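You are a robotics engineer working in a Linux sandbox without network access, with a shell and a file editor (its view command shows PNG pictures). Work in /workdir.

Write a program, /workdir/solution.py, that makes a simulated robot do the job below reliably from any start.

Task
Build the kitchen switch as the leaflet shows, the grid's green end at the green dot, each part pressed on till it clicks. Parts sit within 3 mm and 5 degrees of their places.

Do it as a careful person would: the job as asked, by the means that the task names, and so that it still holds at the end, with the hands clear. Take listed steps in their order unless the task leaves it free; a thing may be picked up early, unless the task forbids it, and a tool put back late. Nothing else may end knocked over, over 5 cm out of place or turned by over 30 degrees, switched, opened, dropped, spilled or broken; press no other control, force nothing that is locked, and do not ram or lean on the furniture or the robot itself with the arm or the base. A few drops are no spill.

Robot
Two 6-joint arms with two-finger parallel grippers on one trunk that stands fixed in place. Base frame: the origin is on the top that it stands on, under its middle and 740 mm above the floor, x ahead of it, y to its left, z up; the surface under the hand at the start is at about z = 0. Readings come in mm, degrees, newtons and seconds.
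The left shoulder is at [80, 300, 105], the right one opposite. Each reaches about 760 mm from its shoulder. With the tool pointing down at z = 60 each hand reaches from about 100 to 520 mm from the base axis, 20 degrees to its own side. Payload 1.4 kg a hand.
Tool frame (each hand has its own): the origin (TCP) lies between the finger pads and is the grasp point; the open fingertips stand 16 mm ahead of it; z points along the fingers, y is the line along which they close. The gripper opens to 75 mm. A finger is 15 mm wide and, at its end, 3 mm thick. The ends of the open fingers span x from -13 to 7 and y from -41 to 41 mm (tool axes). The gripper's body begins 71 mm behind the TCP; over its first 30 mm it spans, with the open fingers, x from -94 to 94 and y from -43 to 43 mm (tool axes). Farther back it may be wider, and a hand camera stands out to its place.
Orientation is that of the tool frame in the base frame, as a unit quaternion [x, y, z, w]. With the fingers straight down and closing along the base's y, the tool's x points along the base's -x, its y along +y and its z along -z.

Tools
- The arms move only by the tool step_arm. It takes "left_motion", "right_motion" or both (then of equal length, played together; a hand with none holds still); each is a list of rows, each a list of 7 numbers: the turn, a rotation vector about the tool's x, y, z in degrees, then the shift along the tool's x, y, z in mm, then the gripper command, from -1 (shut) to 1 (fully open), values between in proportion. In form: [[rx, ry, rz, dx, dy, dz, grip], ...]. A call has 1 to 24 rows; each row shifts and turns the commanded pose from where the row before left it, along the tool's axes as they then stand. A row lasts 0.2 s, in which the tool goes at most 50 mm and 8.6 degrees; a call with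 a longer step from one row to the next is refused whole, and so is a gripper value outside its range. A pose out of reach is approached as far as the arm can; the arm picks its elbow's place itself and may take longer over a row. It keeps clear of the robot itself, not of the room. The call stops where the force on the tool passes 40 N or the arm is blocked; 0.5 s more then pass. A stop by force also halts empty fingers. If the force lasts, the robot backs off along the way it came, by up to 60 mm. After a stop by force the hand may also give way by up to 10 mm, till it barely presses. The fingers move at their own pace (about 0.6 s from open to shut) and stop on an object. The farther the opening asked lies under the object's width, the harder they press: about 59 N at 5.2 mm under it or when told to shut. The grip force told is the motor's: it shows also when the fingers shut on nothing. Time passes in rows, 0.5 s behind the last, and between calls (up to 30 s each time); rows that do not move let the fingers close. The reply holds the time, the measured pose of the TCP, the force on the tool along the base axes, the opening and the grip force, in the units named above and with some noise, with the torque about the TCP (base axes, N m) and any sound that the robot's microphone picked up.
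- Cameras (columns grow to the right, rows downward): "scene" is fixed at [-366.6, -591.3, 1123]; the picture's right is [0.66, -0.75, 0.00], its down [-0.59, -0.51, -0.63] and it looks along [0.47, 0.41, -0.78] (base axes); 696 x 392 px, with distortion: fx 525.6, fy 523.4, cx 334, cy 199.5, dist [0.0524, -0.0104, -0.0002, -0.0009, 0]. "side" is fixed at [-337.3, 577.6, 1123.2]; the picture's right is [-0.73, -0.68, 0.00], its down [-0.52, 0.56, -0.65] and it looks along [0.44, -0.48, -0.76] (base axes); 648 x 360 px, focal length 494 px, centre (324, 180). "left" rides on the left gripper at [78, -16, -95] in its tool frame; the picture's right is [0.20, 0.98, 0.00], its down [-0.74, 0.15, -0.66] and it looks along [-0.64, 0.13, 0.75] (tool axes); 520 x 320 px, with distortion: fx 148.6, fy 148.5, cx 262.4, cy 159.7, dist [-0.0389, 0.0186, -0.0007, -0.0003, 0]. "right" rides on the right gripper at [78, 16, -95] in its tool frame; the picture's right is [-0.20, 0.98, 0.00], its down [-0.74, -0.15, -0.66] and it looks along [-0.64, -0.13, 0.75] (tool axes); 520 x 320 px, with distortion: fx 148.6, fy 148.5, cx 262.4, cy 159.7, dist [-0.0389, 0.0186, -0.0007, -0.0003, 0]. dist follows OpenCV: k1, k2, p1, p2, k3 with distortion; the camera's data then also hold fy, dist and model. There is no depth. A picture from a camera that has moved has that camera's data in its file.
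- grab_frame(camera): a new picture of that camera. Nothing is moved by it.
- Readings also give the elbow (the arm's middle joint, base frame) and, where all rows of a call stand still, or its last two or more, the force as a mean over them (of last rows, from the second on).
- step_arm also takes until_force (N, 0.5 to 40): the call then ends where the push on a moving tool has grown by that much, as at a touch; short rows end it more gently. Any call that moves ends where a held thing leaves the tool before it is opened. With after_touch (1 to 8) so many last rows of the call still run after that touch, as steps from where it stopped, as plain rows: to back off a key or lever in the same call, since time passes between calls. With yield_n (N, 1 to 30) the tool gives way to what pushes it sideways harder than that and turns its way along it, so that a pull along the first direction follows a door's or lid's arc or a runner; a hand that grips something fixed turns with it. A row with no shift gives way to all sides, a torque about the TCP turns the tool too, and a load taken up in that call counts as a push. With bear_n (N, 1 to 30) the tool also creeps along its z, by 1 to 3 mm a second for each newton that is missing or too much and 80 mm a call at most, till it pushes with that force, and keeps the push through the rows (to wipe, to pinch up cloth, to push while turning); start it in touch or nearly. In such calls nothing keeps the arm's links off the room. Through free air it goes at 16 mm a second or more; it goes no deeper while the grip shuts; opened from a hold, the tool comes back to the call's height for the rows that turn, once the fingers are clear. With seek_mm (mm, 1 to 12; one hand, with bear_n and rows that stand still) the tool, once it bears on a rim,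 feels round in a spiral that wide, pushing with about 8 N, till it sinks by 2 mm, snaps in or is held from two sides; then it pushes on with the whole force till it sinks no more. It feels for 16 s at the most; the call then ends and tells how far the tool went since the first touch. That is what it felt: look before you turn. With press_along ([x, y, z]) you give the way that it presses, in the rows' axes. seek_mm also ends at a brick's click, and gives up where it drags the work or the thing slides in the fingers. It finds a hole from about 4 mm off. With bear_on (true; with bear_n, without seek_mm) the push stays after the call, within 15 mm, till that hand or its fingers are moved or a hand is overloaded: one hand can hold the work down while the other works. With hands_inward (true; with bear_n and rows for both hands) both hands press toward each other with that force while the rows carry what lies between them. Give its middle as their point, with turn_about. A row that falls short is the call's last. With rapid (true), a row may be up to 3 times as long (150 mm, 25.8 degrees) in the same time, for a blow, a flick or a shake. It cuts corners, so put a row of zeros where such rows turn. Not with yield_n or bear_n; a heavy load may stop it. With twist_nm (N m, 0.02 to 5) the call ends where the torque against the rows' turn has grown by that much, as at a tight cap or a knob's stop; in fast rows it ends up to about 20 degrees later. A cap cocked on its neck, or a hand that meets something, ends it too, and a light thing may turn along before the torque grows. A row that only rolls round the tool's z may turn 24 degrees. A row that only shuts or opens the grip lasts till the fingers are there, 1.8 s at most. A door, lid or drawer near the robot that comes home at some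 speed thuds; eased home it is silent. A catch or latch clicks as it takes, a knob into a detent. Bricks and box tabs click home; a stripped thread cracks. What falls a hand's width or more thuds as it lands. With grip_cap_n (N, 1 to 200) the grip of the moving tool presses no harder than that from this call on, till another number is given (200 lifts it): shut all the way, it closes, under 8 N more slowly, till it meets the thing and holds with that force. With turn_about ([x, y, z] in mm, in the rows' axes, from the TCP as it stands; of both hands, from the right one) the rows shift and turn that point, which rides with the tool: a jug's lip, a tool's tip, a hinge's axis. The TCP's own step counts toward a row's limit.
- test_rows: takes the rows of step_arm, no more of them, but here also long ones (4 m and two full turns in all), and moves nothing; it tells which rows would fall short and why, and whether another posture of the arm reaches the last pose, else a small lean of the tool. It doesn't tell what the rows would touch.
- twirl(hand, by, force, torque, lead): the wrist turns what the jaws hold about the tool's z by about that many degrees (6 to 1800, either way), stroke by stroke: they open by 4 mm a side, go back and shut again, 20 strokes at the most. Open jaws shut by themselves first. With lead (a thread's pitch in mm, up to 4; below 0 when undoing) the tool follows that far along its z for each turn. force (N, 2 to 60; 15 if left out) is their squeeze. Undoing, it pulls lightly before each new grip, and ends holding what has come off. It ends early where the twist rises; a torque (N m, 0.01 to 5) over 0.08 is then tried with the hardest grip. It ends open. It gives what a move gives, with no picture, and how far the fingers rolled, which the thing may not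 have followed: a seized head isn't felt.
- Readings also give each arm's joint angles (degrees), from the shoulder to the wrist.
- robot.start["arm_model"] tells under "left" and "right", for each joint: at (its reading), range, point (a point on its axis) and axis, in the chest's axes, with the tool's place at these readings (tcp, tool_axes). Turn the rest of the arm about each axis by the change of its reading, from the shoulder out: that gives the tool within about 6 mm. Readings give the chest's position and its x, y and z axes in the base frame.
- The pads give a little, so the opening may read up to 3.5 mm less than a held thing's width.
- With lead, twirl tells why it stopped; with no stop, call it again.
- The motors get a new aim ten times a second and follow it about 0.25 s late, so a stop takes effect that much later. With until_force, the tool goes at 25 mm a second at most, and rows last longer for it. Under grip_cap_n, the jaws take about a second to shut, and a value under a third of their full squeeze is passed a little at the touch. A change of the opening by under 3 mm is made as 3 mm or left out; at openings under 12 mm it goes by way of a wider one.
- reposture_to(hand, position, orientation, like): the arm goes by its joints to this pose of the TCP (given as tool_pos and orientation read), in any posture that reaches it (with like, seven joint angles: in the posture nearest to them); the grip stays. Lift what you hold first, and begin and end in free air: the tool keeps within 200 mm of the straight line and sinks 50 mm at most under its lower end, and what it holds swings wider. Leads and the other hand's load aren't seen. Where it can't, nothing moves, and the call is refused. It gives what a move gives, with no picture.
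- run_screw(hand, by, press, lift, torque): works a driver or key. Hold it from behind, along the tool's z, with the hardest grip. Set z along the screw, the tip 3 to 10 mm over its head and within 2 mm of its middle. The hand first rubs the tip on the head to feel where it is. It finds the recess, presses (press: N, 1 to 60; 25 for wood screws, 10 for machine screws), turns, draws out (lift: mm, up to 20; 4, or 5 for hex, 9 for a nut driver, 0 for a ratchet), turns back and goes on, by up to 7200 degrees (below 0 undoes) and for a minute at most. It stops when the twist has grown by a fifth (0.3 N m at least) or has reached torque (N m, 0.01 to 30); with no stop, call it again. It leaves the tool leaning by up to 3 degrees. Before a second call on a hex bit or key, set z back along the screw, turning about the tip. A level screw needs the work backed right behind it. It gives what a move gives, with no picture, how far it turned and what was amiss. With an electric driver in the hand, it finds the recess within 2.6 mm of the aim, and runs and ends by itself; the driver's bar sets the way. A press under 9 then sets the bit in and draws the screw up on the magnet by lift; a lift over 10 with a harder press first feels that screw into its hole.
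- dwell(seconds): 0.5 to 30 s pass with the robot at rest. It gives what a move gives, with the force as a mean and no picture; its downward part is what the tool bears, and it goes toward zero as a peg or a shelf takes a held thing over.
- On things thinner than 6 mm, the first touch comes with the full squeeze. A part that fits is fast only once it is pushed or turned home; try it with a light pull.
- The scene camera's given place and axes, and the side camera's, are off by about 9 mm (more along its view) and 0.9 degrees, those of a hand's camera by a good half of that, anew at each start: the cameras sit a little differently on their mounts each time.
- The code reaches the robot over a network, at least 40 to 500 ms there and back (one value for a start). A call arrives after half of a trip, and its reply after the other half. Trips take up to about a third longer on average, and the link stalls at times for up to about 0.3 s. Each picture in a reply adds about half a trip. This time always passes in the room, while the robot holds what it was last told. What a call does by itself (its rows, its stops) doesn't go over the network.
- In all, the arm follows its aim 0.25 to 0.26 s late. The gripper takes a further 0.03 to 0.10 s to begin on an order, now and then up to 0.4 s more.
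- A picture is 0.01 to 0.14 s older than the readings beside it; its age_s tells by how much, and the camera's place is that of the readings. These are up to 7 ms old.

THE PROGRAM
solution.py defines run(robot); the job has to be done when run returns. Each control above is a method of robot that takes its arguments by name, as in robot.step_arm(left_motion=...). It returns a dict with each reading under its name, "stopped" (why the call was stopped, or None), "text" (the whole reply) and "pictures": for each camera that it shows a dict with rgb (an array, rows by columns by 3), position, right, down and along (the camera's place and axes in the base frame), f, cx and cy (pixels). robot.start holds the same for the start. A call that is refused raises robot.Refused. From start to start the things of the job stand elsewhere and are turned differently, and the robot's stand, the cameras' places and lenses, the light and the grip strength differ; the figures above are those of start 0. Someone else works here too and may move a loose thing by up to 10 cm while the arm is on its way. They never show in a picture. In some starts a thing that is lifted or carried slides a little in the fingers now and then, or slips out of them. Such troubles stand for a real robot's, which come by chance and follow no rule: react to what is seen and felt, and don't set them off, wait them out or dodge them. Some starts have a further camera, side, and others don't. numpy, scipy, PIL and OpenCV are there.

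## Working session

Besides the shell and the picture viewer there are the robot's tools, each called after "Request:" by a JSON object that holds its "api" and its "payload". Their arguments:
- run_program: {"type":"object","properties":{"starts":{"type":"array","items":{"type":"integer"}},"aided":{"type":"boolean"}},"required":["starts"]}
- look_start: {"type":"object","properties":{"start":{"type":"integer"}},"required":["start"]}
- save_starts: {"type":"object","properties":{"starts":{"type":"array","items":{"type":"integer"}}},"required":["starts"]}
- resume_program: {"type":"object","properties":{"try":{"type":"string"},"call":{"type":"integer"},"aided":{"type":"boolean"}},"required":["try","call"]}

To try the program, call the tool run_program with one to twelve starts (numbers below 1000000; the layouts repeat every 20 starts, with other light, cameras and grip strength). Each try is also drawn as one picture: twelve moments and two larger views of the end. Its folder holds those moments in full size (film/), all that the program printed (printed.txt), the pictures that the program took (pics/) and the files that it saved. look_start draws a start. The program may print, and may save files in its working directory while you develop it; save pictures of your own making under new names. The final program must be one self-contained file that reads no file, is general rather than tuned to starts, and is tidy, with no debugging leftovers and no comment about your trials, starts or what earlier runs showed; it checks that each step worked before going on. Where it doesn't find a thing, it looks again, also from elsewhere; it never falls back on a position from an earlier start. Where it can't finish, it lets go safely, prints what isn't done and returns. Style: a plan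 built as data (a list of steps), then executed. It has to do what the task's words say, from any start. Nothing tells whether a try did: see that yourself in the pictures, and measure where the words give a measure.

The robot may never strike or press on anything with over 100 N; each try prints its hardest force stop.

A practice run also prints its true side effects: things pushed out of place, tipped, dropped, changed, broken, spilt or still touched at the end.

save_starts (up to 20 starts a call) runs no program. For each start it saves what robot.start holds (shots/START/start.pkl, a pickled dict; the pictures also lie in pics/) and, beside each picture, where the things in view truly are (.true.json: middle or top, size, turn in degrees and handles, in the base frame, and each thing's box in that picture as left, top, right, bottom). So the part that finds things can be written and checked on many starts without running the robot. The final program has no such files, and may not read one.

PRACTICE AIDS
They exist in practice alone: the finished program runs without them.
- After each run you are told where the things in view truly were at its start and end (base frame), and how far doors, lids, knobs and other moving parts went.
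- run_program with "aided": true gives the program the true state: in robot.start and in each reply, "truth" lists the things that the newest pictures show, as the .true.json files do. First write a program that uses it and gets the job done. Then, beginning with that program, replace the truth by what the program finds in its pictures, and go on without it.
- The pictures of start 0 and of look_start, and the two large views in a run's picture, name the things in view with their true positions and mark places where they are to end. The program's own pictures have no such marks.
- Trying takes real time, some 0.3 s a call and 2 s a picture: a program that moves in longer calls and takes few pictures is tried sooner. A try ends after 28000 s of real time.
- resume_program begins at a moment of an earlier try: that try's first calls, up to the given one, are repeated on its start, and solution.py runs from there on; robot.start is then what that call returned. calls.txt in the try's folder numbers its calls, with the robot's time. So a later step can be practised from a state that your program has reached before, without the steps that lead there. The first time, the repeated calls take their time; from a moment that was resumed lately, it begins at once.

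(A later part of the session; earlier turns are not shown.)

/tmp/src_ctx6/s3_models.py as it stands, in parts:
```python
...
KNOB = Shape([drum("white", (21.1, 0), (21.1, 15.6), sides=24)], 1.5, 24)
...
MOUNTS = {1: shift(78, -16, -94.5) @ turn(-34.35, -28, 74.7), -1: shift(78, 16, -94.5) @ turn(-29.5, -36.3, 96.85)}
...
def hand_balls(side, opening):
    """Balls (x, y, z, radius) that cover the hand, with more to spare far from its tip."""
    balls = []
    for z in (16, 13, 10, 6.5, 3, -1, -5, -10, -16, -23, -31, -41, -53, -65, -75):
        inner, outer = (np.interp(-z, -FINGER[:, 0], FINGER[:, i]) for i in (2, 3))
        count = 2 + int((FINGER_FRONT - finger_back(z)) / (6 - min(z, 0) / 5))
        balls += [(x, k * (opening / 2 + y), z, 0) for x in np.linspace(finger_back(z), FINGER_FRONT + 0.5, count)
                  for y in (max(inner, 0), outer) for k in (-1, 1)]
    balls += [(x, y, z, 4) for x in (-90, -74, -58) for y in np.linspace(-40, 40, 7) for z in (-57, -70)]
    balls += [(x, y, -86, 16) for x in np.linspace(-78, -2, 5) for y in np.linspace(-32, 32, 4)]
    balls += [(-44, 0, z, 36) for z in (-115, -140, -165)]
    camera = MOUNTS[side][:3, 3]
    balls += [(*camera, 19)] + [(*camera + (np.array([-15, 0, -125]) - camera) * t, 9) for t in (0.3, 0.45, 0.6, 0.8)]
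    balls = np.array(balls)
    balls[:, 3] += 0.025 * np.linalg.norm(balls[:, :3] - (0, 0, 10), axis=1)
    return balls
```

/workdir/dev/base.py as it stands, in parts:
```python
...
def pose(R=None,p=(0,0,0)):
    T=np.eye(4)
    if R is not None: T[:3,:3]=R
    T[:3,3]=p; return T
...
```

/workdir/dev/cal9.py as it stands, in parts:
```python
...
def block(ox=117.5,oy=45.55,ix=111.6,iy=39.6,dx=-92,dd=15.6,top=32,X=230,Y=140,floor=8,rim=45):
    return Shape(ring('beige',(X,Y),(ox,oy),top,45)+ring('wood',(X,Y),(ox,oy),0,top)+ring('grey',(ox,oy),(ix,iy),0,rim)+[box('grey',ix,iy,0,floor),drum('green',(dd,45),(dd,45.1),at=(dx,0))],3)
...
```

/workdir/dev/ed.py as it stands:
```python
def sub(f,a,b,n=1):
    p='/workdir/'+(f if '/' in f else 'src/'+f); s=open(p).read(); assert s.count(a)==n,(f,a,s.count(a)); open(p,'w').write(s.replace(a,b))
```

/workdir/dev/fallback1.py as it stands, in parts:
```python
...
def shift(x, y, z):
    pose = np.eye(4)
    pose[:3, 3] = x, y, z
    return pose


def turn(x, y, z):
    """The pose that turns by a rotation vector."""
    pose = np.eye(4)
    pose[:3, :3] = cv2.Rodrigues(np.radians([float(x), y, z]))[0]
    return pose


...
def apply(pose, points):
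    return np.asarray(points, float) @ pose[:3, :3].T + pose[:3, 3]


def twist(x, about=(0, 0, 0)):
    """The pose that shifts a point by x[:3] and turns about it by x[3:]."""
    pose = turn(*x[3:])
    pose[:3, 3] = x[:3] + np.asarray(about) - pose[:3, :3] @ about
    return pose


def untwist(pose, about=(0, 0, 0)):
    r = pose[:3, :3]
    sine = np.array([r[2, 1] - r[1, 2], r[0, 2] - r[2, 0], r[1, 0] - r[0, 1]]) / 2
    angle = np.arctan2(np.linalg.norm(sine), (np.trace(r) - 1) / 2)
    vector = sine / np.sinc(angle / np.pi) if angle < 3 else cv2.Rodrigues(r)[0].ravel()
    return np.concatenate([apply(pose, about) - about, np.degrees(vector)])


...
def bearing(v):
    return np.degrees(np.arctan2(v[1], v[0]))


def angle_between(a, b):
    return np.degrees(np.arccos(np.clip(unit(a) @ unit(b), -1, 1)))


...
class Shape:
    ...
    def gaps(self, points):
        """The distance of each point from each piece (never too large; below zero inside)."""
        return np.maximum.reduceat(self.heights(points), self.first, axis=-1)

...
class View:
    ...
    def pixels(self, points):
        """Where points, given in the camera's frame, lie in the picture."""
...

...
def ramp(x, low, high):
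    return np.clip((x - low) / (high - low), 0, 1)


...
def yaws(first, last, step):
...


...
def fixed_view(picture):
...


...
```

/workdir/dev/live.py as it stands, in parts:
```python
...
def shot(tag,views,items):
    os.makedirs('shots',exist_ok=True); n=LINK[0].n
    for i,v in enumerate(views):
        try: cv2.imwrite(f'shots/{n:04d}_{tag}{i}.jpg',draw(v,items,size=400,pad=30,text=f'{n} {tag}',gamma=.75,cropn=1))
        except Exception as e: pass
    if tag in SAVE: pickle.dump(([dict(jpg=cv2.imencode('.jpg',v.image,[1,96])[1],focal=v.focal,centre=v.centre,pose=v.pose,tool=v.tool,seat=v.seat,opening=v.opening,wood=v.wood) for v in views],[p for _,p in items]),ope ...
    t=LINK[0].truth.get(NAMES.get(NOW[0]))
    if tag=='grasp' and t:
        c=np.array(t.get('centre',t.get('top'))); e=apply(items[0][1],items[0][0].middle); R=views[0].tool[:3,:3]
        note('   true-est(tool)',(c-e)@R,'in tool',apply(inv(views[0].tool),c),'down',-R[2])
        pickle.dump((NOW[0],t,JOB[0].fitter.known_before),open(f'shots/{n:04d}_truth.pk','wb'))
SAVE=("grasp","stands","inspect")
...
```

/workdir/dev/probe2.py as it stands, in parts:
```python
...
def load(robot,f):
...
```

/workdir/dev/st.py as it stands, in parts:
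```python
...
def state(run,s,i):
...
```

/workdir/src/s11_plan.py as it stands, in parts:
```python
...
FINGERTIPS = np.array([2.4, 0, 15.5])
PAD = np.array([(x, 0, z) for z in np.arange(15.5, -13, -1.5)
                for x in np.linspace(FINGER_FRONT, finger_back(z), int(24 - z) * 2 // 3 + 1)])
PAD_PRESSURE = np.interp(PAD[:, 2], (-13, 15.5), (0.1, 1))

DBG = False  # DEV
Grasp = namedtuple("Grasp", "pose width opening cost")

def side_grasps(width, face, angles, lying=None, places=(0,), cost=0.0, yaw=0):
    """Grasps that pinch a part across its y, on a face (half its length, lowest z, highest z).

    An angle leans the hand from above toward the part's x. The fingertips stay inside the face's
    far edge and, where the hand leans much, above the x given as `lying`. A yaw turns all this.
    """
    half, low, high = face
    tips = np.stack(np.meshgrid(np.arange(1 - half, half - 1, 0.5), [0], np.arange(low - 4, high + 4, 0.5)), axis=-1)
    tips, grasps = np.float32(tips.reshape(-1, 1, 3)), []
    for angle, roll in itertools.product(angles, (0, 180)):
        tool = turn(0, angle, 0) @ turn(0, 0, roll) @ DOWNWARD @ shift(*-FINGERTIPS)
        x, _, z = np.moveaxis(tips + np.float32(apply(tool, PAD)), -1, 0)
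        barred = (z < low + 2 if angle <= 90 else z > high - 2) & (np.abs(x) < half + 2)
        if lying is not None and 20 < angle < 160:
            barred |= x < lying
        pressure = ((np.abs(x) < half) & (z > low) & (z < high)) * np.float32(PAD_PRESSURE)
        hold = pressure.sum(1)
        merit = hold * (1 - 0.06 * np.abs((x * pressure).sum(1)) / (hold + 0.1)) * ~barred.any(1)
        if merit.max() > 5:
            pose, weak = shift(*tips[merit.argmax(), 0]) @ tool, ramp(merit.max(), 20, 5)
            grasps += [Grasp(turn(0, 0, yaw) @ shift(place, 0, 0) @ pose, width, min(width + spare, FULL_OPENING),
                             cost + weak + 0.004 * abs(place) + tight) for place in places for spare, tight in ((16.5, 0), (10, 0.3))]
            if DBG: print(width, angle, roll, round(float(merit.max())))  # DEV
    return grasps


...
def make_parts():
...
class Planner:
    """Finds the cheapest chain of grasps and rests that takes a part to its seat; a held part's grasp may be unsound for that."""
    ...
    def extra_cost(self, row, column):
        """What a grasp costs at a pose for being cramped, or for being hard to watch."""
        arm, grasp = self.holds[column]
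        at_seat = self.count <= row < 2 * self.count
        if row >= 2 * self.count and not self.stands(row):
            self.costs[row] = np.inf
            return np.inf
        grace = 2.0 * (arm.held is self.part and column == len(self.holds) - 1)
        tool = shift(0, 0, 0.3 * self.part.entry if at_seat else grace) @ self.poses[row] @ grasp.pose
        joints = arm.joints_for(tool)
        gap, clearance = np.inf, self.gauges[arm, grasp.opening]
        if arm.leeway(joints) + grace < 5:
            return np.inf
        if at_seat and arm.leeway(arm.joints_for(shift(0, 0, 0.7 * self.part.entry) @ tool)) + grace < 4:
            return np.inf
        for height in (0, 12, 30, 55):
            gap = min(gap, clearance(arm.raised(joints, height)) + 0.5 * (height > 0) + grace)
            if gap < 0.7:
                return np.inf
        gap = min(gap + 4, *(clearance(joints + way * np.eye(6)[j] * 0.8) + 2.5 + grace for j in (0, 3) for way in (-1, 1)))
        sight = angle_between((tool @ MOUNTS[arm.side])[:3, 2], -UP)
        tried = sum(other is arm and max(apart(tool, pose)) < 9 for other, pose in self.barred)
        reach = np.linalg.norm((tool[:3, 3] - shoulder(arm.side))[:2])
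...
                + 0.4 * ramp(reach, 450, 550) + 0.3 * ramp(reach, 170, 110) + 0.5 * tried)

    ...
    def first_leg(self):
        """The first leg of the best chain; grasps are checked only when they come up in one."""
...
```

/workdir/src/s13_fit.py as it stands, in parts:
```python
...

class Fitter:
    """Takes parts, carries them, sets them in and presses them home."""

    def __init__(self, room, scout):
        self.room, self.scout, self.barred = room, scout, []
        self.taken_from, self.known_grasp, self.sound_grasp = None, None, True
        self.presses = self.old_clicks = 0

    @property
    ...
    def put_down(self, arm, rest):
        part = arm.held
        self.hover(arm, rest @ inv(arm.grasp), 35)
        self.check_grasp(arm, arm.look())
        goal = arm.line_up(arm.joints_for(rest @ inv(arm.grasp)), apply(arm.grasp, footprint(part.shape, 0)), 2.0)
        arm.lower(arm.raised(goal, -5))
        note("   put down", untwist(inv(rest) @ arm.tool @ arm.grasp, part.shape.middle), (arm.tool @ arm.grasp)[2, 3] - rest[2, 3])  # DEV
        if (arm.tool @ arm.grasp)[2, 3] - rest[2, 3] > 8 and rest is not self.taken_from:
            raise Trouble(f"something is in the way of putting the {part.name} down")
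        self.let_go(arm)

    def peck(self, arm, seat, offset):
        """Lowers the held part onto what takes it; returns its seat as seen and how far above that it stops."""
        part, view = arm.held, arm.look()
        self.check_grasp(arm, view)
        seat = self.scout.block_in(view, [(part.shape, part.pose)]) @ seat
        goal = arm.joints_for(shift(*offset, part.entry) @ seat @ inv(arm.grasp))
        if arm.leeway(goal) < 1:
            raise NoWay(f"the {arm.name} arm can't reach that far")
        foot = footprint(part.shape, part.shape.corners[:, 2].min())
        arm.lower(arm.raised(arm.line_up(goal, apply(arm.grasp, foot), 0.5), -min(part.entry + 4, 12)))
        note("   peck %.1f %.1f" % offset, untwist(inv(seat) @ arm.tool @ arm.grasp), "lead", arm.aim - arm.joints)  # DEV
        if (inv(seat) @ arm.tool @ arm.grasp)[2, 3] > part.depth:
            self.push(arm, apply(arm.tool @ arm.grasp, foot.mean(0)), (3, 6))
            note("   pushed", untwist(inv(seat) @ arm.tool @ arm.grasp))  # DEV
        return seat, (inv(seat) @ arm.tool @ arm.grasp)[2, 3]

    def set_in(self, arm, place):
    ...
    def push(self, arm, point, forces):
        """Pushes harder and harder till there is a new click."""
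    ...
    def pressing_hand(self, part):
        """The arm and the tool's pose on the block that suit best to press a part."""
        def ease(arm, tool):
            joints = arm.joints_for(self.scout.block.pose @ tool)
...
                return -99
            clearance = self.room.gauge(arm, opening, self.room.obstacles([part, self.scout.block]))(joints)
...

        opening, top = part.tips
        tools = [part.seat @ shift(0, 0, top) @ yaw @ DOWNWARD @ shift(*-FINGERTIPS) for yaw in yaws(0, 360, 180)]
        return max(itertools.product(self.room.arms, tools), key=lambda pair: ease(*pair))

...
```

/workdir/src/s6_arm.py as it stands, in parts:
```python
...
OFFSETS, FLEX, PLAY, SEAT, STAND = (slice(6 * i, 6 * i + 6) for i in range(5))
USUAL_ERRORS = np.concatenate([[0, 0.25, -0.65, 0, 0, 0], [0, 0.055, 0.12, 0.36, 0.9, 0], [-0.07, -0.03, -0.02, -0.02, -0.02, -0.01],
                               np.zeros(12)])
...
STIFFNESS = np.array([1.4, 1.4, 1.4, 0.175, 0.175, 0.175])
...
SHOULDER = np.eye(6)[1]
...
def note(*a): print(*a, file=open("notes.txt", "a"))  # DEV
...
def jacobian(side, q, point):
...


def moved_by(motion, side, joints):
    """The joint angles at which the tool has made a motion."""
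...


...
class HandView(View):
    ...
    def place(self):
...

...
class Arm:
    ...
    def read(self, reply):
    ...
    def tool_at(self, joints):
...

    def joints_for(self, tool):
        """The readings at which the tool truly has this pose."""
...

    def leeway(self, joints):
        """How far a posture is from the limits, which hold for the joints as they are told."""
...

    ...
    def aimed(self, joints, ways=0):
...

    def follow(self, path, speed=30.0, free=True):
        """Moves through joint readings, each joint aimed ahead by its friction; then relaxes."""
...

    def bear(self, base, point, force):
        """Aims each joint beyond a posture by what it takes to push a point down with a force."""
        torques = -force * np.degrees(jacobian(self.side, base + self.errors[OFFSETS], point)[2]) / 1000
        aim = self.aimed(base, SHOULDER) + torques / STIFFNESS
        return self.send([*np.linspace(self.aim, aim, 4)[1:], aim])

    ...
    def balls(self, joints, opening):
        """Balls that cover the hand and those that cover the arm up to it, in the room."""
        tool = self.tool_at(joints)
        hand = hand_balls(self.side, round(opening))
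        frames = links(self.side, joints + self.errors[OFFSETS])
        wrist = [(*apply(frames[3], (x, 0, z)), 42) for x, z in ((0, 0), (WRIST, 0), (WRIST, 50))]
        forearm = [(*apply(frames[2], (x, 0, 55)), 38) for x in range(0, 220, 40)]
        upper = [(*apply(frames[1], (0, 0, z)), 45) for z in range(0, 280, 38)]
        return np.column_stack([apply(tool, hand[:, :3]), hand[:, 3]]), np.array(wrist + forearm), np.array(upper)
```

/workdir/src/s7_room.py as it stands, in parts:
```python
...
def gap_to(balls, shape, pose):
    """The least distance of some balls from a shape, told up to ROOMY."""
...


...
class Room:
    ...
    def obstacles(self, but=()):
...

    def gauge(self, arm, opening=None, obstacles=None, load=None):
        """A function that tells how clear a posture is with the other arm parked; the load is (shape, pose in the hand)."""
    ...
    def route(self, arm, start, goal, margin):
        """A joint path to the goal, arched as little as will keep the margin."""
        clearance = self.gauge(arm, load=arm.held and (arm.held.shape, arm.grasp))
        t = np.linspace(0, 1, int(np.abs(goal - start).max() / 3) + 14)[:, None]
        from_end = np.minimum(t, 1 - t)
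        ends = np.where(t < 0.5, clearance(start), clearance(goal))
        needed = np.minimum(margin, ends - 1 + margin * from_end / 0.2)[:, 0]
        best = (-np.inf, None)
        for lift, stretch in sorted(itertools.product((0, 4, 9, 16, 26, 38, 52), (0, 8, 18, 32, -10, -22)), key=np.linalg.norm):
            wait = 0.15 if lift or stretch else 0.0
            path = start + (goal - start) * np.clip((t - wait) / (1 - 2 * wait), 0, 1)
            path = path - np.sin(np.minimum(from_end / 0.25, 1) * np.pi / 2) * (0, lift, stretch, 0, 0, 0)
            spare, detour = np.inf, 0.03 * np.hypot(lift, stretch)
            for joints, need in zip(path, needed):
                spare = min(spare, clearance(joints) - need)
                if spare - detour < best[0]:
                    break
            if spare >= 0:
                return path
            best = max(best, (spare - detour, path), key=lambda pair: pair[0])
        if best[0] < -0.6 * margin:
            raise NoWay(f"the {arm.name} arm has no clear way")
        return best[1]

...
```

Request:
{"api": "resume_program", "payload": {"try": "029_start14", "call": 211}}

```text
start 14: the program ran to its end; ended at 557 s after 5 calls; force stops 0; side effects: grid block is still touched; grid dimmer is still touched; picture: runs/030_start14/film.png
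truly, at the start (base frame, mm): switch mounting block middle [258.0, -55.0, 23.0], turned -6.0 degrees; switch grid middle [346.0, 244.0, 18.0], turned -119.0 degrees; dimmer module middle [253.0, -326.0, 21.0], turned -115.0 degrees; black switch module middle [354.0, -344.0, 20.0], turned -92.0 degrees; red switch module middle [276.0, -430.0, 20.0], turned 36.0 degrees; fuse module middle [266.0, -231.0, 18.0], turned 103.0 degrees; switch cover plate middle [185.0, 181.0, 16.0], turned 179.0 degrees; fuse carrier middle [201.0, -362.0, 16.0], turned -171.0 degrees; dimmer knob middle [358.0, -426.0, 17.0], turned -119.0 degrees; switch frame board middle [268.0, 179.0, 9.0], turned -86.0 degrees; switch module board middle [273.0, -339.0, 13.0], turned -85.0 degrees; switch leaflet middle [530.0, -121.0, 133.0], turned -91.0 degrees
truly, at the end (base frame, mm): switch mounting block middle [258.0, -55.0, 22.0], turned -6.0 degrees; switch grid middle [258.0, -55.0, 47.0], turned -6.0 degrees; dimmer module middle [354.0, -275.0, 57.0], turned 122.0 degrees; black switch module middle [354.0, -344.0, 20.0], turned -92.0 degrees; red switch module middle [276.0, -430.0, 20.0], turned 36.0 degrees; fuse module middle [266.0, -231.0, 18.0], turned 103.0 degrees; switch cover plate middle [185.0, 181.0, 16.0], turned 179.0 degrees; fuse carrier middle [201.0, -362.0, 16.0], turned -171.0 degrees; dimmer knob middle [358.0, -426.0, 17.0], turned -119.0 degrees; switch module board middle [273.0, -339.0, 13.0], turned -85.0 degrees; switch leaflet middle [530.0, -121.0, 133.0], turned -91.0 degrees; switch frame board middle [268.0, 179.0, 9.0], turned -86.0 degrees
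{'right_tool_pos': [344.5, -259.6, 74.4], 'right_orientation': [0.469, 0.72, -0.183, 0.477], 'right_force': [-5.3, -6.1, 22.3], 'right_mean force': [-6.21, -6.54, 21.68], 'right_wrist_torque': [2.93, 1.31, 0.98], 'right_opening': 29.1, 'right_finger_force': 59.4, 'right_joint angles': [33.9, -2.1, 0.0, 130.0, 48.4, 151.4, 97.9], 'right_elbow': [67.9, -294.0, 368.9], "right joints allow a turn about the tool's z of": [10.0, -230.0]}
[-6.2, -5.8, 21.1] [2.94, 1.29, 1.01] [33.9, -2.1, 0.0, 130.0, 48.4, 151.4, 97.8]
```

```bash
cd /workdir/runs/030_start14; ls; python3 -c "
import cv2,numpy as np,os
a=[cv2.imread('p_%s.png'%n) for n in ('scene','side','right','left') if os.path.exists('p_%s.png'%n)]
print([x.shape for x in a])
s=cv2.resize(a[0][60:260,250:550],None,fx=2.2,fy=2.2,interpolation=cv2.INTER_CUBIC)
r=cv2.resize(cv2.imread('p_right.png'),(520,440))
cv2.imwrite('/workdir/v/a.png',np.hstack([s,r]))"
```

```text
calls.txt
film
film.png
p_left.png
p_right.png
p_scene.png
p_side.png
pics
printed.txt
solution.py
[(392, 696, 3), (360, 648, 3), (320, 520, 3), (320, 520, 3)]
```

View /workdir/v/a.png

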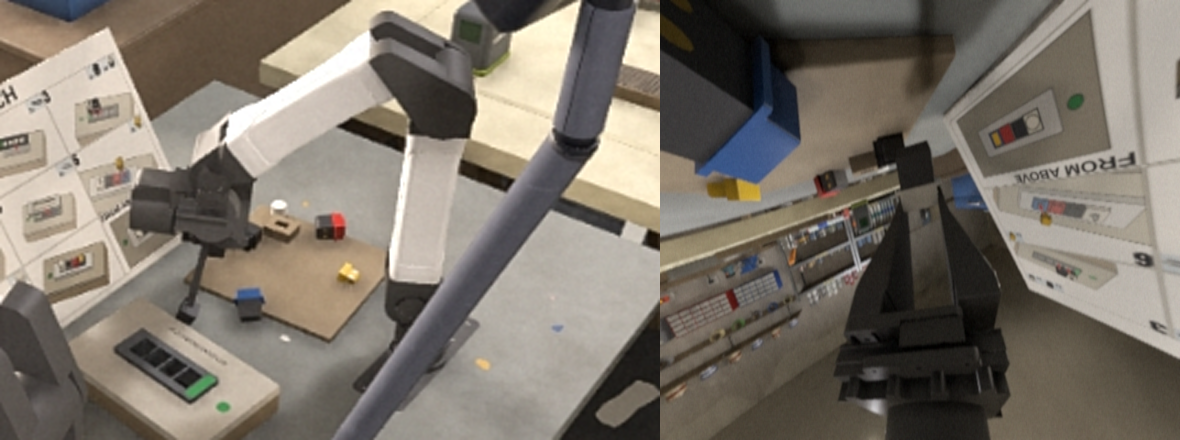

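```bash
cd /workdir/dev; cat > t33.py <<'E'
from st import *
import json
job,link=state('029',14,2); arm=job.room.arms[1]
told=np.array([33.9, -2.1, 130.0, 48.4, 151.4, 97.9]); q=moved_by(arm.base,arm.side,told)
hand,fore,up=arm.balls(q,29); out=[]
print(hand[-5], arm.errors[SEAT])
for c in ('scene','side'):
    f=sorted(glob.glob(f'/workdir/runs/030_start14/pics/*_{c}.json'))[-1]; d=json.load(open(f)); d['rgb']=cv2.imread(f[:-5]+'.png')
    v=fixed_view(d); fit=Fit(BLOCK,job.scout.block.pose,[v],LOOSE,NEAR); M=inv(v.pose)@fit.pose@inv(job.scout.block.pose)
    cen=v.pixels(apply(M,hand[-5,:3])[None])[0]; K=4; R=70
    x0,y0=int(cen[0]-R),int(cen[1]-R-25); im=cv2.resize(v.image[y0:y0+2*R,x0:x0+2*R],None,fx=K,fy=K,interpolation=cv2.INTER_CUBIC)
    im=np.uint8(255*(im/255.)**.65)
    for b in hand[-8:]:
        p=apply(M,b[:3]); px=(v.pixels(p[None])[0]-(x0,y0)+.5)*K; cv2.circle(im,tuple(map(int,px)),int(b[3]*v.focal/p[2]*K),(0,255,0),1)
    out.append(im)
cv2.imwrite('/workdir/v/a.png',np.hstack(out))
E
python3 t33.py
```

```text
[ 301.59 -154.86   48.46   22.28] [-2.77  0.58 -1.4  -0.1   0.28 -0.  ]
```

View /workdir/v/a.png

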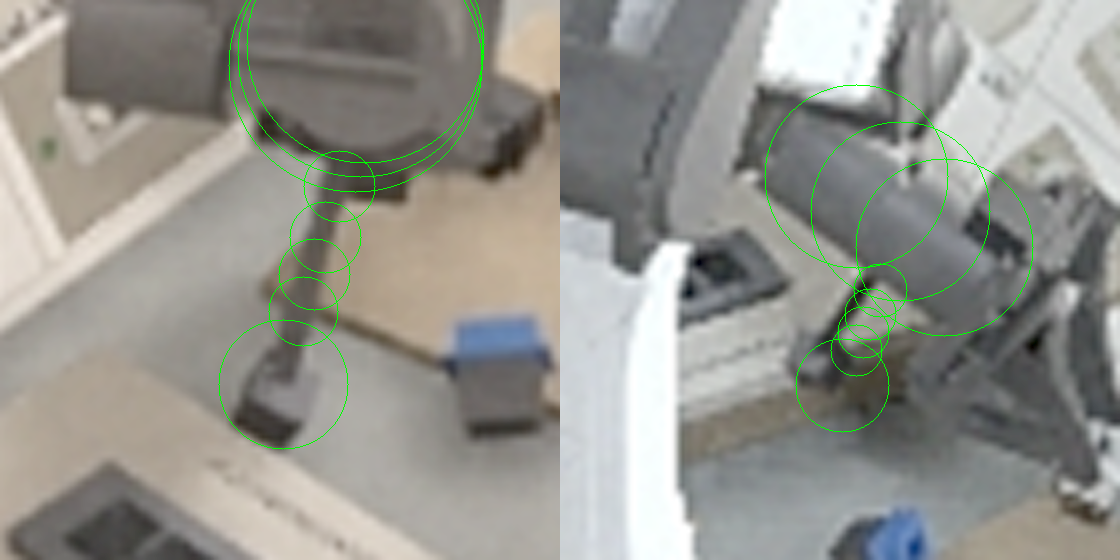

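```bash
cd /workdir/dev; cat > t34.py <<'E'
from st import *
import json
for s,i,qs in ((14,3,[[-2.8,-53.5,156.4,20.9,98.1,-26.4],[-4.5,-53.9,156.3,20.9,98.5,-16.9]]),(15,4,[[63.2,-9.9,131.2,64.3,115.1,22.4],[66.3,-13.7,135,61.9,113.8,8.8],[77.8,-27.5,148.8,53.3,109.2,-40.7]])):
    job,link=state('029',s,i); arm=job.room.arms[1]
    for q in qs:
        q=np.array(q); hand,fore,upper=arm.balls(q,46); coarse=np.vstack([hand[::15],hand[-28:],fore[:3]])
        g=ROBOT_FEET.gaps(coarse[:,:3])-coarse[:,3:]; k=np.unravel_index(g.argmin(),g.shape)
        d=np.linalg.norm(coarse[:,None,:3]-upper[:,:3],axis=2)-coarse[:,3:]-upper[:,3]; j=np.unravel_index(d.argmin(),d.shape)
        print(s,'own %.1f'%d.min(),coarse[j[0]],upper[j[1]],'feet %.1f'%g.min(),k[1],coarse[k[0]],'lee %.1f'%arm.leeway(q),arm.tool_at(q)[:3,3], 'trunk', (np.hypot(*np.vstack([coarse,fore])[:,:2].T)-np.vstack([coarse,fore])[:,3]).min())
# press reach
arms=job.room.arms
for a in arms: a.errors=USUAL_ERRORS.copy(); a.base=np.eye(4)
parts=make_parts()
for s in range(20):
    T={t['name']:t for f in glob.glob(f'/workdir/shots/{s}/pics/*scene*.true.json') for t in json.load(open(f))} if 0 else None
    f=glob.glob(f'/workdir/shots/{s}/**/*scene*.true.json',recursive=True)[0]; J=json.load(open(f)); J=J if isinstance(J,list) else J['things']
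    b=[t for t in J if 'mounting' in t['name']][0]; row=[]
    for leans in ((0,),(0,8,-8,16,-16)):
      r=[]
      for p in (parts[0],parts[1],parts[5],parts[7]):
        worst=99
        for flip in (0,180):
            B=shift(*b['centre'][:2],0)@turn(0,0,b['yaw']+flip)
            worst=min(worst,max(a.leeway(a.joints_for(B@p.seat@shift(0,0,p.tips[1]+5)@y@turn(0,l,0)@DOWNWARD@shift(*-FINGERTIPS))) for a in arms for l in leans for y in yaws(0,360,180 if p.name!='knob' or len(leans)==1 else 45)))
        r.append(int(worst))
      row.append(r)
    print(s,b['centre'],b['yaw'],row)
E
python3 t34.py
```

```text
14 own 26.9 [ 153.07 -358.4    90.06   22.28] [  79.98 -300.98  105.     45.  ] feet 28.9 1 [ 178.42 -306.1   219.41   40.51] lee 18.4 [ 276.49 -352.76   87.63] trunk 258.9687292581298
14 own 17.1 [ 151.21 -342.18   85.13   22.28] [  79.94 -301.57  105.     45.  ] feet 27.3 1 [ 151.21 -342.18   85.13   22.28] lee 18.6 [ 274.24 -353.64   87.02] trunk 256.97577404542466
15 own 19.6 [  79.51 -200.91  134.06   22.28] [  69.03 -282.15  105.     45.  ] feet 25.9 1 [  79.51 -200.91  134.06   22.28] lee 23.8 [ 179.19 -185.05   62.77] trunk 148.17952236198823
15 own -3.0 [  85.57 -229.2   137.62   22.28] [  68.05 -281.69  105.     45.  ] feet 2.1 1 [  85.57 -229.2   137.62   22.28] lee 26.2 [ 173.62 -190.71   59.93] trunk 133.6865577628377
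15 own 23.9 [ 109.3  -205.76  110.89   18.53] [  64.24 -280.45  105.     45.  ] feet 10.5 2 [ 125.66 -178.87   36.69    1.16] lee 26.7 [ 166.6  -191.26   40.68] trunk 104.6097719121693
0 [295.0, -37.0, 23.0] -43.0 [[21, 18, 19, 14], [33, 26, 32, 31]]
1 [244.0, -83.0, 23.0] 154.0 [[23, 20, 23, 16], [28, 25, 26, 32]]
2 [346.0, 111.0, 23.0] -9.0 [[18, 11, 17, 7], [37, 32, 36, 29]]
3 [244.0, 11.0, 23.0] 180.0 [[19, 14, 18, 11], [30, 26, 29, 31]]
4 [230.0, 36.0, 23.0] 5.0 [[22, 17, 21, 14], [30, 25, 28, 32]]
5 [252.0, 80.0, 23.0] -166.0 [[23, 19, 22, 15], [30, 26, 29, 32]]
6 [249.0, -115.0, 23.0] -30.0 [[24, 21, 23, 17], [27, 24, 26, 31]]
7 [248.0, -32.0, 23.0] -45.0 [[23, 19, 21, 16], [35, 29, 34, 31]]
8 [299.0, -16.0, 23.0] 171.0 [[17, 11, 15, 7], [29, 24, 28, 29]]
9 [236.0, -79.0, 23.0] -38.0 [[24, 21, 23, 17], [31, 23, 29, 33]]
10 [346.0, -74.0, 23.0] 38.0 [[15, 5, 14, 1], [37, 32, 36, 28]]
11 [251.0, -36.0, 23.0] -13.0 [[21, 17, 20, 13], [30, 26, 28, 31]]
12 [258.0, 59.0, 23.0] -79.0 [[21, 15, 20, 11], [37, 34, 36, 31]]
13 [258.0, 47.0, 23.0] -164.0 [[22, 17, 20, 14], [29, 26, 28, 31]]
14 [258.0, -55.0, 23.0] -6.0 [[22, 17, 20, 13], [31, 27, 30, 32]]
15 [298.0, 59.0, 23.0] -89.0 [[19, 13, 18, 9], [34, 30, 32, 31]]
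16 [346.0, -5.0, 23.0] 172.0 [[10, 1, 9, -3], [28, 22, 27, 24]]
17 [246.0, -31.0, 23.0] 164.0 [[21, 17, 20, 14], [31, 26, 30, 31]]
18 [236.0, 19.0, 23.0] 144.0 [[20, 17, 19, 14], [38, 33, 36, 31]]
19 [310.0, 70.0, 23.0] -90.0 [[19, 13, 18, 10], [33, 29, 31, 31]]
```

```bash
cd /workdir; for s in 5 11 15 17 19; do grep -n SLID runs/029_start$s/notes.txt | cut -d: -f1 | while read l; do echo "-- $s $(head -$l runs/029_start$s/notes.txt | grep STEP | tail -1)"; sed -n "$((l-2)),$((l+1))p" runs/029_start$s/notes.txt | sed -E 's/ +/ /g' | grep -v SLID | cut -c1-130; tail -n +$((l+2)) runs/029_start$s/notes.txt | grep -E "peck|put down" | head -1 | sed -E 's/ +/ /g' | cut -c1-90; done; done; dev/n 029 17 600 700 "slip\?|land|descend|push |spot|block" | cut -c1-120 | head -50; dev/n 029 19 498 510 | cut -c1-130
```

```text
-- 5  319 STEP fit red switch
 370 slip? 0.35 [-0.41 -0.15 1.43 -3.36 -0.74 -0.39]
 370 grasp 0.23 0.62 [-0.45 0.06 0.12 -0.75 -0.36 0.19] 29.2
 370 true-est(tool) [-1.29 0.87 0.58] in tool [-7.68 0.72 26.79] down [0.85 0.04 0.53]
 376 peck 0.0 0.0 [-1.58 0.27 24.1 -1. 1.62 -0.7 ] lead [-0.58 2. -0.04 -0.09 -1.29 -0.18]
-- 11  129 STEP fit grid
 157 slip? 0.50 [ 0.05 -0.14 -4.41 0.25 0.13 -0.23]
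 157 grasp 0.30 0.91 [ 0.79 0.34 -1.83 1.15 2.89 -0.75] 46.9
 157 true-est(tool) [-0.37 0.94 -0.62] in tool [ 0.25 1.08 21.02] down [0.05 0.03 1. ]
 161 peck 0.0 0.0 [ 0.31 -0.08 0.58 -0.75 -0.74 0.18] lead [ 0.11 1.71 -0.08 -0.01 0.14 -0
-- 15  382 STEP fit red switch
 467 slip? 0.49 [ 0.3 -0.45 -3.65 -3.02 -3.89 0.01]
 467 grasp 0.19 0.83 [-0.28 -0.41 0.34 -1.45 2.61 -0.41] 28.6
 467 true-est(tool) [ 0.71 -2.37 -0.84] in tool [14.48 -1.91 24.21] down [-0.44 -0.32 0.84]
 472 peck 0.0 0.0 [-1.09 0.35 15.8 -0.26 0.6 0.26] lead [ 0.03 1.33 -0.14 0.7 0.24 -0.18]
-- 17  318 STEP fit red switch
 338 slip? 0.43 [-4.12 -0.12 -2.92 0.98 10.81 -0.26]
 338 grasp 0.28 0.60 [-0.5 -0.12 -0.22 0.08 1.41 0.06] 29.1
 338 true-est(tool) [-0.06 -0.36 -4.35] in tool [-10.52 -0.49 23.77] down [ 0.62 -0.19 0.76]
 342 put down [-2.55 -1.01 -1.63 -0. -0.81 -0.2 ] -1.6318739282882078
-- 19  126 STEP fit grid
 182 slip? 0.35 [-0.62 -0.41 -3.6 -0.33 -1.85 0.05]
 182 grasp 0.23 0.91 [-0.63 -0.43 -0.05 0.66 1.43 -0.1 ] 47.2
 182 true-est(tool) [-0.44 0.69 0.58] in tool [-1.04 0.28 21.16] down [-0. -0.04 1. ]
 186 peck 0.0 0.0 [-0.64 -0.68 1.46 0.35 1.03 -0.06] lead [ 0.02 2.3 -0.31 -0.31 -0.13 0.0
-- 19  435 STEP fit red switch
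 458 slip? 0.39 [ 0.4 -0.21 2.96 2.15 -0.03 -1.08]
 458 grasp 0.23 0.55 [-0.14 -0.17 0.49 0.48 -0.19 -0.46] 29.2
 458 true-est(tool) [-1.54 0.07 2.41] in tool [-11.39 -0.14 23.46] down [-0.75 -0.09 0.65]
 460 put down [ 0.71 1.12 2.78 0.54 2.72 -0.91] 2.771343239102336
 601 grasp 0.32 0.64 [0.89 -0.01 0.08 -0.03 -1.88 0.13] 22.7
 601 true-est(tool) [0.99 -0.65 -0.78] in tool [-1.56 -0.66 20.98] down [-0.55 0.01 0.83]
 605 peck 0.9 0.0 [0.25 0.53 11.86 0.03 4.53 -0.86] lead [0.05 1.99 0.31 -0.52 0.94 -0.07]
 608 pushed [0.59 0.72 12.69 -0.04 4.77 -1.12]
 610 grasp 0.32 0.64 [0.82 -0. -0.02 -0.04 -1.82 0.16] 22.7
 610 true-est(tool) [1.59 -0.25 -0.64] in tool [-0.94 -0.25 21.24] down [-0.55 -0.04 0.84]
 618 peck -0.8 0.7 [-2.05 0.9 12.24 -1.15 2.29 -0.24] lead [0.16 1.99 0.51 -1. 0.76 -0.06]
 621 pushed [-1.64 1.24 13.13 -1.02 2.38 -0.41]
 623 grasp 0.31 0.64 [0.85 -0.06 0.05 -0.04 -1.94 0.19] 22.7
 623 true-est(tool) [0.86 0.21 -1.09] in tool [-1.66 0.14 20.71] down [-0.51 -0.02 0.86]
 625 peck 0.1 -1.3 [-0.53 -0.28 12.07 -1.67 3.15 -0.13] lead [0.18 1.63 0.87 -1.37 0.88 -0.01]
 628 pushed [0.01 0.04 13.07 -1.8 3.44 -0.37]
 630 grasp 0.31 0.64 [0.81 -0.09 0.01 0.01 -1.9 0.06] 22.7
 630 true-est(tool) [1.33 -0.87 -0.65] in tool [-1.18 -0.96 21.2] down [-0.53 -0.01 0.85]
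 638 peck 0.9 1.2 [0.03 1.65 11.5 -0.37 5.16 0.65] lead [0.2 1.76 0.86 -1.3 1.04 -0.01]
 641 pushed [-0.04 1.77 12.43 -0.47 5.49 0.4]
 642 TROUBLE the fuse carrier doesn't go in
 642 STEP fit fuse carrier
 642 plan 3.52 r+31(z80 o40) r-46(z45 o40) r-52(z45 o40) r+25(z51 o40)
 645 grasp 0.32 0.64 [0.44 -0.15 -0.24 0.01 -1.93 -0.08] 22.7
 645 true-est(tool) [1.94 1.14 -0.51] in tool [-0.36 0.99 21.74] down [0.73 0.15 0.67]
 646 put down [1.06 -0.52 -0.38 -0.27 -0.25 -0.45] 0.934435263528016
 658 recognised fuse carrier 0.48 (([188.97, -67.29, 52.24]), 78)
 658 HOME? fuse carrier 0.48 53.6 -13.4 88.0 False 0
 658 plan 2.42 r-53(z46 o40) r+25(z51 o40)
 667 miss [1.67 0.2 -0.74]
 668 opening 22.7 23.7
 670 grasp 0.23 0.66 [0.85 -0.09 -0.21 -0.08 -2.67 0.23] 22.7
 670 true-est(tool) [1.09 0.95 -1.05] in tool [0.27 0.87 20.64] down [0.78 0.22 0.58]
 670 plan 1.28 r-54(z90 o40) r+27(z51 o40)
 673 grasp 0.18 0.68 [-0.18 0.03 0.07 0.12 3.16 -0.52] 22.7
 673 true-est(tool) [-1.3 0.19 -0.81] in tool [-1.06 0.22 21.05] down [-0.41 -0.08 0.91]
 677 peck 0.0 0.0 [0.2 0.2 6.33 -1.85 1.91 0.39] lead [-0.28 1. 0.73 -0.26 -0.15 -0.15]
 678 slid [-0.61 0.52 5.9 0.11 0.38 -0.16] lead [-0.27 -0.68 1.57 -1.51 0.08 -0.21]
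 686 stands 0.34 0.83 [0.08 0.49 5.75 -3.18 3.63 -2.22]
 687 touch [2.04 -0.4 -5.7 1.11 0.38 0.04] lead [-0.02 1.63 0.56 -0.15 -0.44 -0.01]
 689 >> heard: snap
 690 pressed [2.06 -0.23 -1.15 0.27 0.27 0.06]
 501 block 0.40 [0.75 0.64 0.3 0.16 -0.07 -0.1]
 501 stands 0.35 0.82 [-1.05 -0.59 15.81 1.16 -0.45 0.1]
 502 land 1 0.41
 503 touch [-0.06 -0.4 -9.33 -1.46 -0.21 0.52] lead [-0.08 3.24 -0.21 -0.35 -0.18 -0.29]
 504 push 8 [308.32 54.97 93.61] [-0.8 1.7 9.4]
 505 push 14 [308.06 54.47 92.39] [0.2 1.1 13.8]
 506 push 20 [308.18 54.4 90.62] [0.1 0.4 19.8]
 507 >> heard: snap
 507 >> stopped in row 4 (left hand): the force on the tool passed its limit at 40 N (the readings are from after the stop); the c
 509 pressed [-0.66 0.09 -1.88 -0.79 0.54 0.54]
```

```bash
cd /workdir/dev; cat > t35.py <<'E'
from st import *
import re,sys
run=sys.argv[1]
for d in sorted(glob.glob(f'/workdir/runs/{run}_start*')):
    L=open(d+'/notes.txt').read().splitlines(); s=d.split('start')[1]; row={}
    for f in sorted(glob.glob(d+'/shots/*_truth.pk')):
        n=int(f.split('/')[-1][:4]); name,t,kb=pickle.load(open(f,'rb')); P=pickle.load(open(f.replace('_truth.pk','_grasp.pkl'),'rb'))[1][0]
        i=max(k for k,l in enumerate(L) if l.startswith('%4d '%n) and 'true-est' in l)
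        if 'block' not in L[i+1]: continue
        peck=[l for l in L[i:i+8] if 'peck' in l]
        h=float(re.findall(r'-?\d+\.?\d*(?:e-?\d+)?',peck[0].split('[')[1])[2]) if peck else -1
        dy=(t['yaw']-bearing(P[:,0])+90)%180-90
        row.setdefault(name[:6],[]).append('%+.0f/%d:%.0f h%.0f'%(0 if name=='knob' else dy,t.get('tilt',0),angle_between(P[:3,2],UP),h))
    print(s,' | '.join(k+' '+', '.join(v) for k,v in row.items()))
E
python3 t35.py 029
```

```text
11 grid -0/4:4 h4, +0/2:3 h1 | dimmer +1/5:4 h15 | black  -0/5:5 h15 | red sw +1/5:5 h16 | fuse m +0/6:6 h16 | cover +1/5:4 h1 | fuse c +1/6:5 h7
14 grid -1/4:4 h0 | dimmer +1/6:4 h24, -0/4:2 h24, -0/3:1 h24, +0/3:2 h16 | black  +1/4:4 h15 | red sw +0/3:5 h24, -0/1:2 h17 | fuse m +0/6:5 h15 | cover -0/4:4 h1 | fuse c -0/4:3 h9
15 grid -0/5:5 h1 | dimmer +1/3:4 h16 | black  +0/3:3 h14 | red sw +1/7:5 h16 | fuse m +0/3:2 h15 | cover -0/4:5 h2 | fuse c +2/6:7 h10
16 grid +0/5:5 h-1 | dimmer -0/1:5 h18 | black  +1/4:4 h16 | red sw +0/4:3 h15 | fuse m +0/4:5 h16 | cover +0/4:5 h8 | fuse c +1/3:4 h9
17 grid -0/5:5 h0 | dimmer +0/7:5 h17 | black  +1/6:6 h15 | red sw -1/6:5 h15 | fuse m +0/5:5 h14 | cover -0/5:4 h1 | fuse c +0/5:6 h13, -0/7:1 h12, -0/9:3 h12, +1/9:4 h12, -0/6:1 h12, +0/7:2 h12, -0/5:6 h6
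19 grid +1/5:6 h4, -0/3:2 h1 | dimmer +0/6:7 h17 | black  +0/3:4 h15 | red sw -0/3:3 h16 | fuse m -0/4:5 h16 | cover +0/5:6 h2 | fuse c -0/5:4 h10
5 grid -0/5:6 h0 | dimmer +0/6:6 h15 | black  -0/2:4 h15 | red sw +1/11:6 h24, +1/8:4 h16 | fuse m +1/5:5 h15 | cover +0/4:5 h10, +0/2:2 h3 | fuse c +0/7:7 h7
```

```bash
cd /workdir; python3 - <<'E'
import sys; sys.path[:0]=['dev']
from ed import sub
# camera housing
sub('s3_models.py','''    camera = MOUNTS[side][:3, 3]
    balls += [(*camera, 19)] + [(*camera + (np.array([-15, 0, -125]) - camera) * t, 9) for t in (0.3, 0.45, 0.6, 0.8)]
''','''    housing = apply(MOUNTS[side], (0, 0, -14))
    balls += [(*housing + (np.array([-15, 0, -125]) - housing) * t, 9) for t in (0.25, 0.42, 0.6, 0.8)]
    balls += [(*apply(MOUNTS[side], (0, 0, z)), 16) for z in (-7, -22)]
''')
sub('s6_arm.py','''        hand = hand_balls(self.side, round(opening))
''','''        hand = hand_balls(self.side, round(opening))
        hand = np.vstack([hand, hand[-2:] + (*self.errors[SEAT][:3], 0)])
''')
sub('s7_room.py','hand[-8:]','hand[-11:]')
sub('s7_room.py','hand[-28:]','hand[-31:]')
# route
sub('s7_room.py','''                if spare - detour < best[0]:
                    break
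            if spare >= 0:
                return path
            best = max(best, (spare - detour, path), key=lambda pair: pair[0])
''','''                if spare < 0 and spare - detour < best[0]:
                    break
            if spare >= 0:
                return path
            best = max(best, (spare - detour, path), key=lambda pair: pair[0])
''')
# brush
sub('s11_plan.py','''                             cost + weak + 0.004 * abs(place) + tight) for place in places for spare, tight in ((16.5, 0), (10, 0.3))]''',
'''                             cost + weak + 0.004 * abs(place) + unusual) for place in places for spare, unusual in SPARES]''')
sub('s11_plan.py','''DBG = False  # DEV
''','''SPARES = ((16.5, 0), (10, 0.3), (28, 0.1))

DBG = False  # DEV
''')
sub('s11_plan.py','''np.interp(PAD[:, 2], (-13, 15.5), (0.1, 1))

''','''np.interp(PAD[:, 2], (-13, 15.5), (0.1, 1))
''')
sub('s11_plan.py','''        for height in (0, 12, 30, 55):
            gap = min(gap, clearance(arm.raised(joints, height)) + 0.5 * (height > 0) + grace)
            if gap < 0.7:
                return np.inf
''','''        for height in (0, 12, 20, 6, 30, 55):
            raised = arm.raised(joints, height)
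            gap = min(gap, clearance(raised) + 0.5 * (height > 0) + grace)
            if height:
                brush = min(brush, gap_to(arm.balls(raised, grasp.opening)[0], self.part.shape, tool @ inv(grasp.pose)) + grace)
            if min(gap, brush) < 0.7:
                return np.inf
''')
sub('s11_plan.py','gap, clearance = np.inf, self.gauges','gap, brush, clearance = np.inf, np.inf, self.gauges')
sub('s11_plan.py','''        return (0.6 * ramp(gap, 5, 0) + 0.3 * ramp(arm.leeway(joints), 10, 5) + (0.1 + 0.6 * at_seat) * ramp(sight, 50, 90)
                + 0.4 * ramp(reach, 450, 550) + 0.3 * ramp(reach, 170, 110) + 0.5 * tried)''',
'''        return (0.6 * ramp(gap, 5, 0) + 0.6 * ramp(brush, 3, 0) + 0.3 * ramp(arm.leeway(joints), 10, 5) + 0.5 * tried
                + (0.1 + 0.6 * at_seat) * ramp(sight, 50, 90) + 0.4 * ramp(reach, 450, 550) + 0.3 * ramp(reach, 170, 110))''')
sub('s11_plan.py','"""What a grasp costs at a pose for being cramped, or for being hard to watch."""','"""What a grasp costs at a pose for being cramped or hard to watch, or for brushing the part on the way down."""')
# press
sub('s6_arm.py','''    def bear(self, base, point, force):
        """Aims each joint beyond a posture by what it takes to push a point down with a force."""
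        torques = -force * np.degrees(jacobian(self.side, base + self.errors[OFFSETS], point)[2]) / 1000
        aim = self.aimed(base, SHOULDER) + torques / STIFFNESS
''','''    def strained(self, joints, point, force):
        """The aim beyond a posture that it takes to push a point down with a force."""
        torques = -force * np.degrees(jacobian(self.side, joints + self.errors[OFFSETS], point)[2]) / 1000
        return self.aimed(joints, SHOULDER) + torques / STIFFNESS

    def bear(self, joints, point, force):
        aim = self.strained(joints, point, force)
''')
sub('s13_fit.py','''            joints = arm.joints_for(self.scout.block.pose @ tool)
            if arm.leeway(joints) < 3:
                return -99
            clearance = self.room.gauge(arm, opening, self.room.obstacles([part, self.scout.block]))(joints)
            return min(arm.leeway(joints), 15) + min(clearance, 10) + 2 * (not arm.parked)

        opening, top = part.tips
        tools = [part.seat @ shift(0, 0, top) @ yaw @ DOWNWARD @ shift(*-FINGERTIPS) for yaw in yaws(0, 360, 180)]
''','''            tool = self.scout.block.pose @ tool
            joints = arm.joints_for(tool)
            if arm.leeway(joints) < 3:
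                return -99
            leeway = min(arm.leeway(joints), arm.leeway(arm.strained(joints, apply(tool, FINGERTIPS), 40)) + 5)
            clearance = self.room.gauge(arm, opening, self.room.obstacles([part, self.scout.block]))(joints)
            return min(leeway, 15) + min(clearance, 10) + 2 * (not arm.parked) - 0.4 * angle_between(tool[:3, 2], -UP)

        opening, top = part.tips
        tools = [part.seat @ shift(0, 0, top) @ yaw @ turn(0, lean, 0) @ DOWNWARD @ shift(*-FINGERTIPS)
                 for yaw in yaws(0, 360, 45 if part.shape is KNOB else 180) for lean in (0, 8, -8, 16, -16)]
''')
# rocking
sub('s13_fit.py','''        if (inv(seat) @ arm.tool @ arm.grasp)[2, 3] > part.depth:
            self.push(arm, apply(arm.tool @ arm.grasp, foot.mean(0)), (3, 6))
            note("   pushed", untwist(inv(seat) @ arm.tool @ arm.grasp))  # DEV
        return seat, (inv(seat) @ arm.tool @ arm.grasp)[2, 3]
''','''        if held_above(arm, seat) > part.depth:
            self.coax(arm, seat, apply(arm.tool @ arm.grasp, foot.mean(0)))
        return seat, held_above(arm, seat)

    def coax(self, arm, seat, foot):
        """Pushes the held part lightly. If only its foot is in, it may sit askew in the fingers: it is rocked till it sinks."""
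        part, tool = arm.held, arm.tool
        for angle in np.array([0, 1, -1]) * min(80 / part.shape.radius, 5):
            rocked = twist(np.r_[0, 0, 0, angle * tool[:3, 1]], foot) @ tool
            if angle:
                if held_above(arm, seat) > part.entry - 1.5 or arm.leeway(arm.joints_for(rocked)) < 3:
                    continue
                arm.follow([arm.joints_for(rocked)], 8, free=False)
            self.push(arm, foot, (3, 6))
            note("   pushed %.0f" % angle, untwist(inv(seat) @ arm.tool @ arm.grasp))  # DEV
            if held_above(arm, seat) < part.depth or self.clicked:
                arm.grasp = inv(rocked) @ tool @ arm.grasp
                return
''')
sub('s13_fit.py','''class Fitter:''','''def held_above(arm, place):
    """How far a held part is above a place."""
    return (arm.tool @ arm.grasp)[2, 3] - place[2, 3]


class Fitter:''')
sub('s13_fit.py','''        if (arm.tool @ arm.grasp)[2, 3] - rest[2, 3] > 8 and''','''        if held_above(arm, rest) > 8 and''')
E
cat > dev/t36.py <<'E'
from st import *
import time,sys,re
k=int(sys.argv[1]); n=0
for run,s in [('029',x) for x in (5,11,14,15,16,17,19)]+[('028',x) for x in (0,4,9,13)]:
  for i in range(1,9):
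    n+=1
    if n%2!=k: continue
    try: job,link=state(run,s,i)
    except Exception: continue
    name=PLAN[i].subject; part=job.parts[name]; part.grasps={p.name:p for p in make_parts()}[name].grasps if 0 else FRESH[name].grasps if 'FRESH' in globals() else globals().setdefault('FRESH',{p.name:p for p in make_parts()})[name].grasps
    if part.pose is None: continue
    old=[l for l in open(f'/workdir/runs/{run}_start{s}/notes.txt') if ' plan ' in l and int(l.split()[0])>link.n][:1]
    t=time.time(); pl=Planner(job.room,job.scout.block,part,[],True)
    try: pl.first_leg(); r='%.2f '%pl.best[0]+' '.join('%d/%d'%(angle_between((pl.poses[r]@pl.holds[c][1].pose)[:3,2],-UP),pl.holds[c][1].opening-pl.holds[c][1].width) for r,c in pl.best[1])
    except NoWay: r='NOWAY'
    a,tool=job.fitter.pressing_hand(part)
    o=float(old[0].split()[2]) if old else 0
    if r=='NOWAY' or abs(pl.best[0]-o)>0.45 or time.time()-t>12 or angle_between(tool[:3,2],-UP)>1: print(run,s,name,'old',o,'new',r,'%.0fs'%(time.time()-t),'lean %.0f'%angle_between(tool[:3,2],-UP),flush=True)
E
cd dev; (python3 t36.py 0 > /tmp/a0 2>&1 & python3 t36.py 1 > /tmp/a1 2>&1; wait); cat /tmp/a0 /tmp/a1
```

```text
029 11 red switch old 4.12 new 4.66 24/16 27/16 36/16 50/16 0/16 0/16 8s lean 0
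029 15 red switch old 4.08 new 4.55 46/28 65/28 14/16 14/16 7s lean 0
029 16 dimmer old 3.93 new 4.00 8/16 7/16 44/16 42/16 3s lean 8
029 16 cover old 1.0 new 1.00 0/16 0/16 0s lean 8
029 16 knob old 1.0 new 1.00 0/16 0/16 1s lean 8
028 13 knob old 6.35 new NOWAY 1s lean 0
029 5 fuse carrier old 3.87 new NOWAY 0s lean 0
029 15 fuse carrier old 3.42 new 1.18 12/16 0/16 1s lean 8
029 16 black switch old 2.25 new 2.19 52/28 35/28 0s lean 8
029 19 fuse carrier old 4.52 new NOWAY 0s lean 8
028 0 fuse carrier old 4.17 new NOWAY 0s lean 0
028 13 grid old 1.88 new 1.09 0/16 0/16 0s lean 0
```

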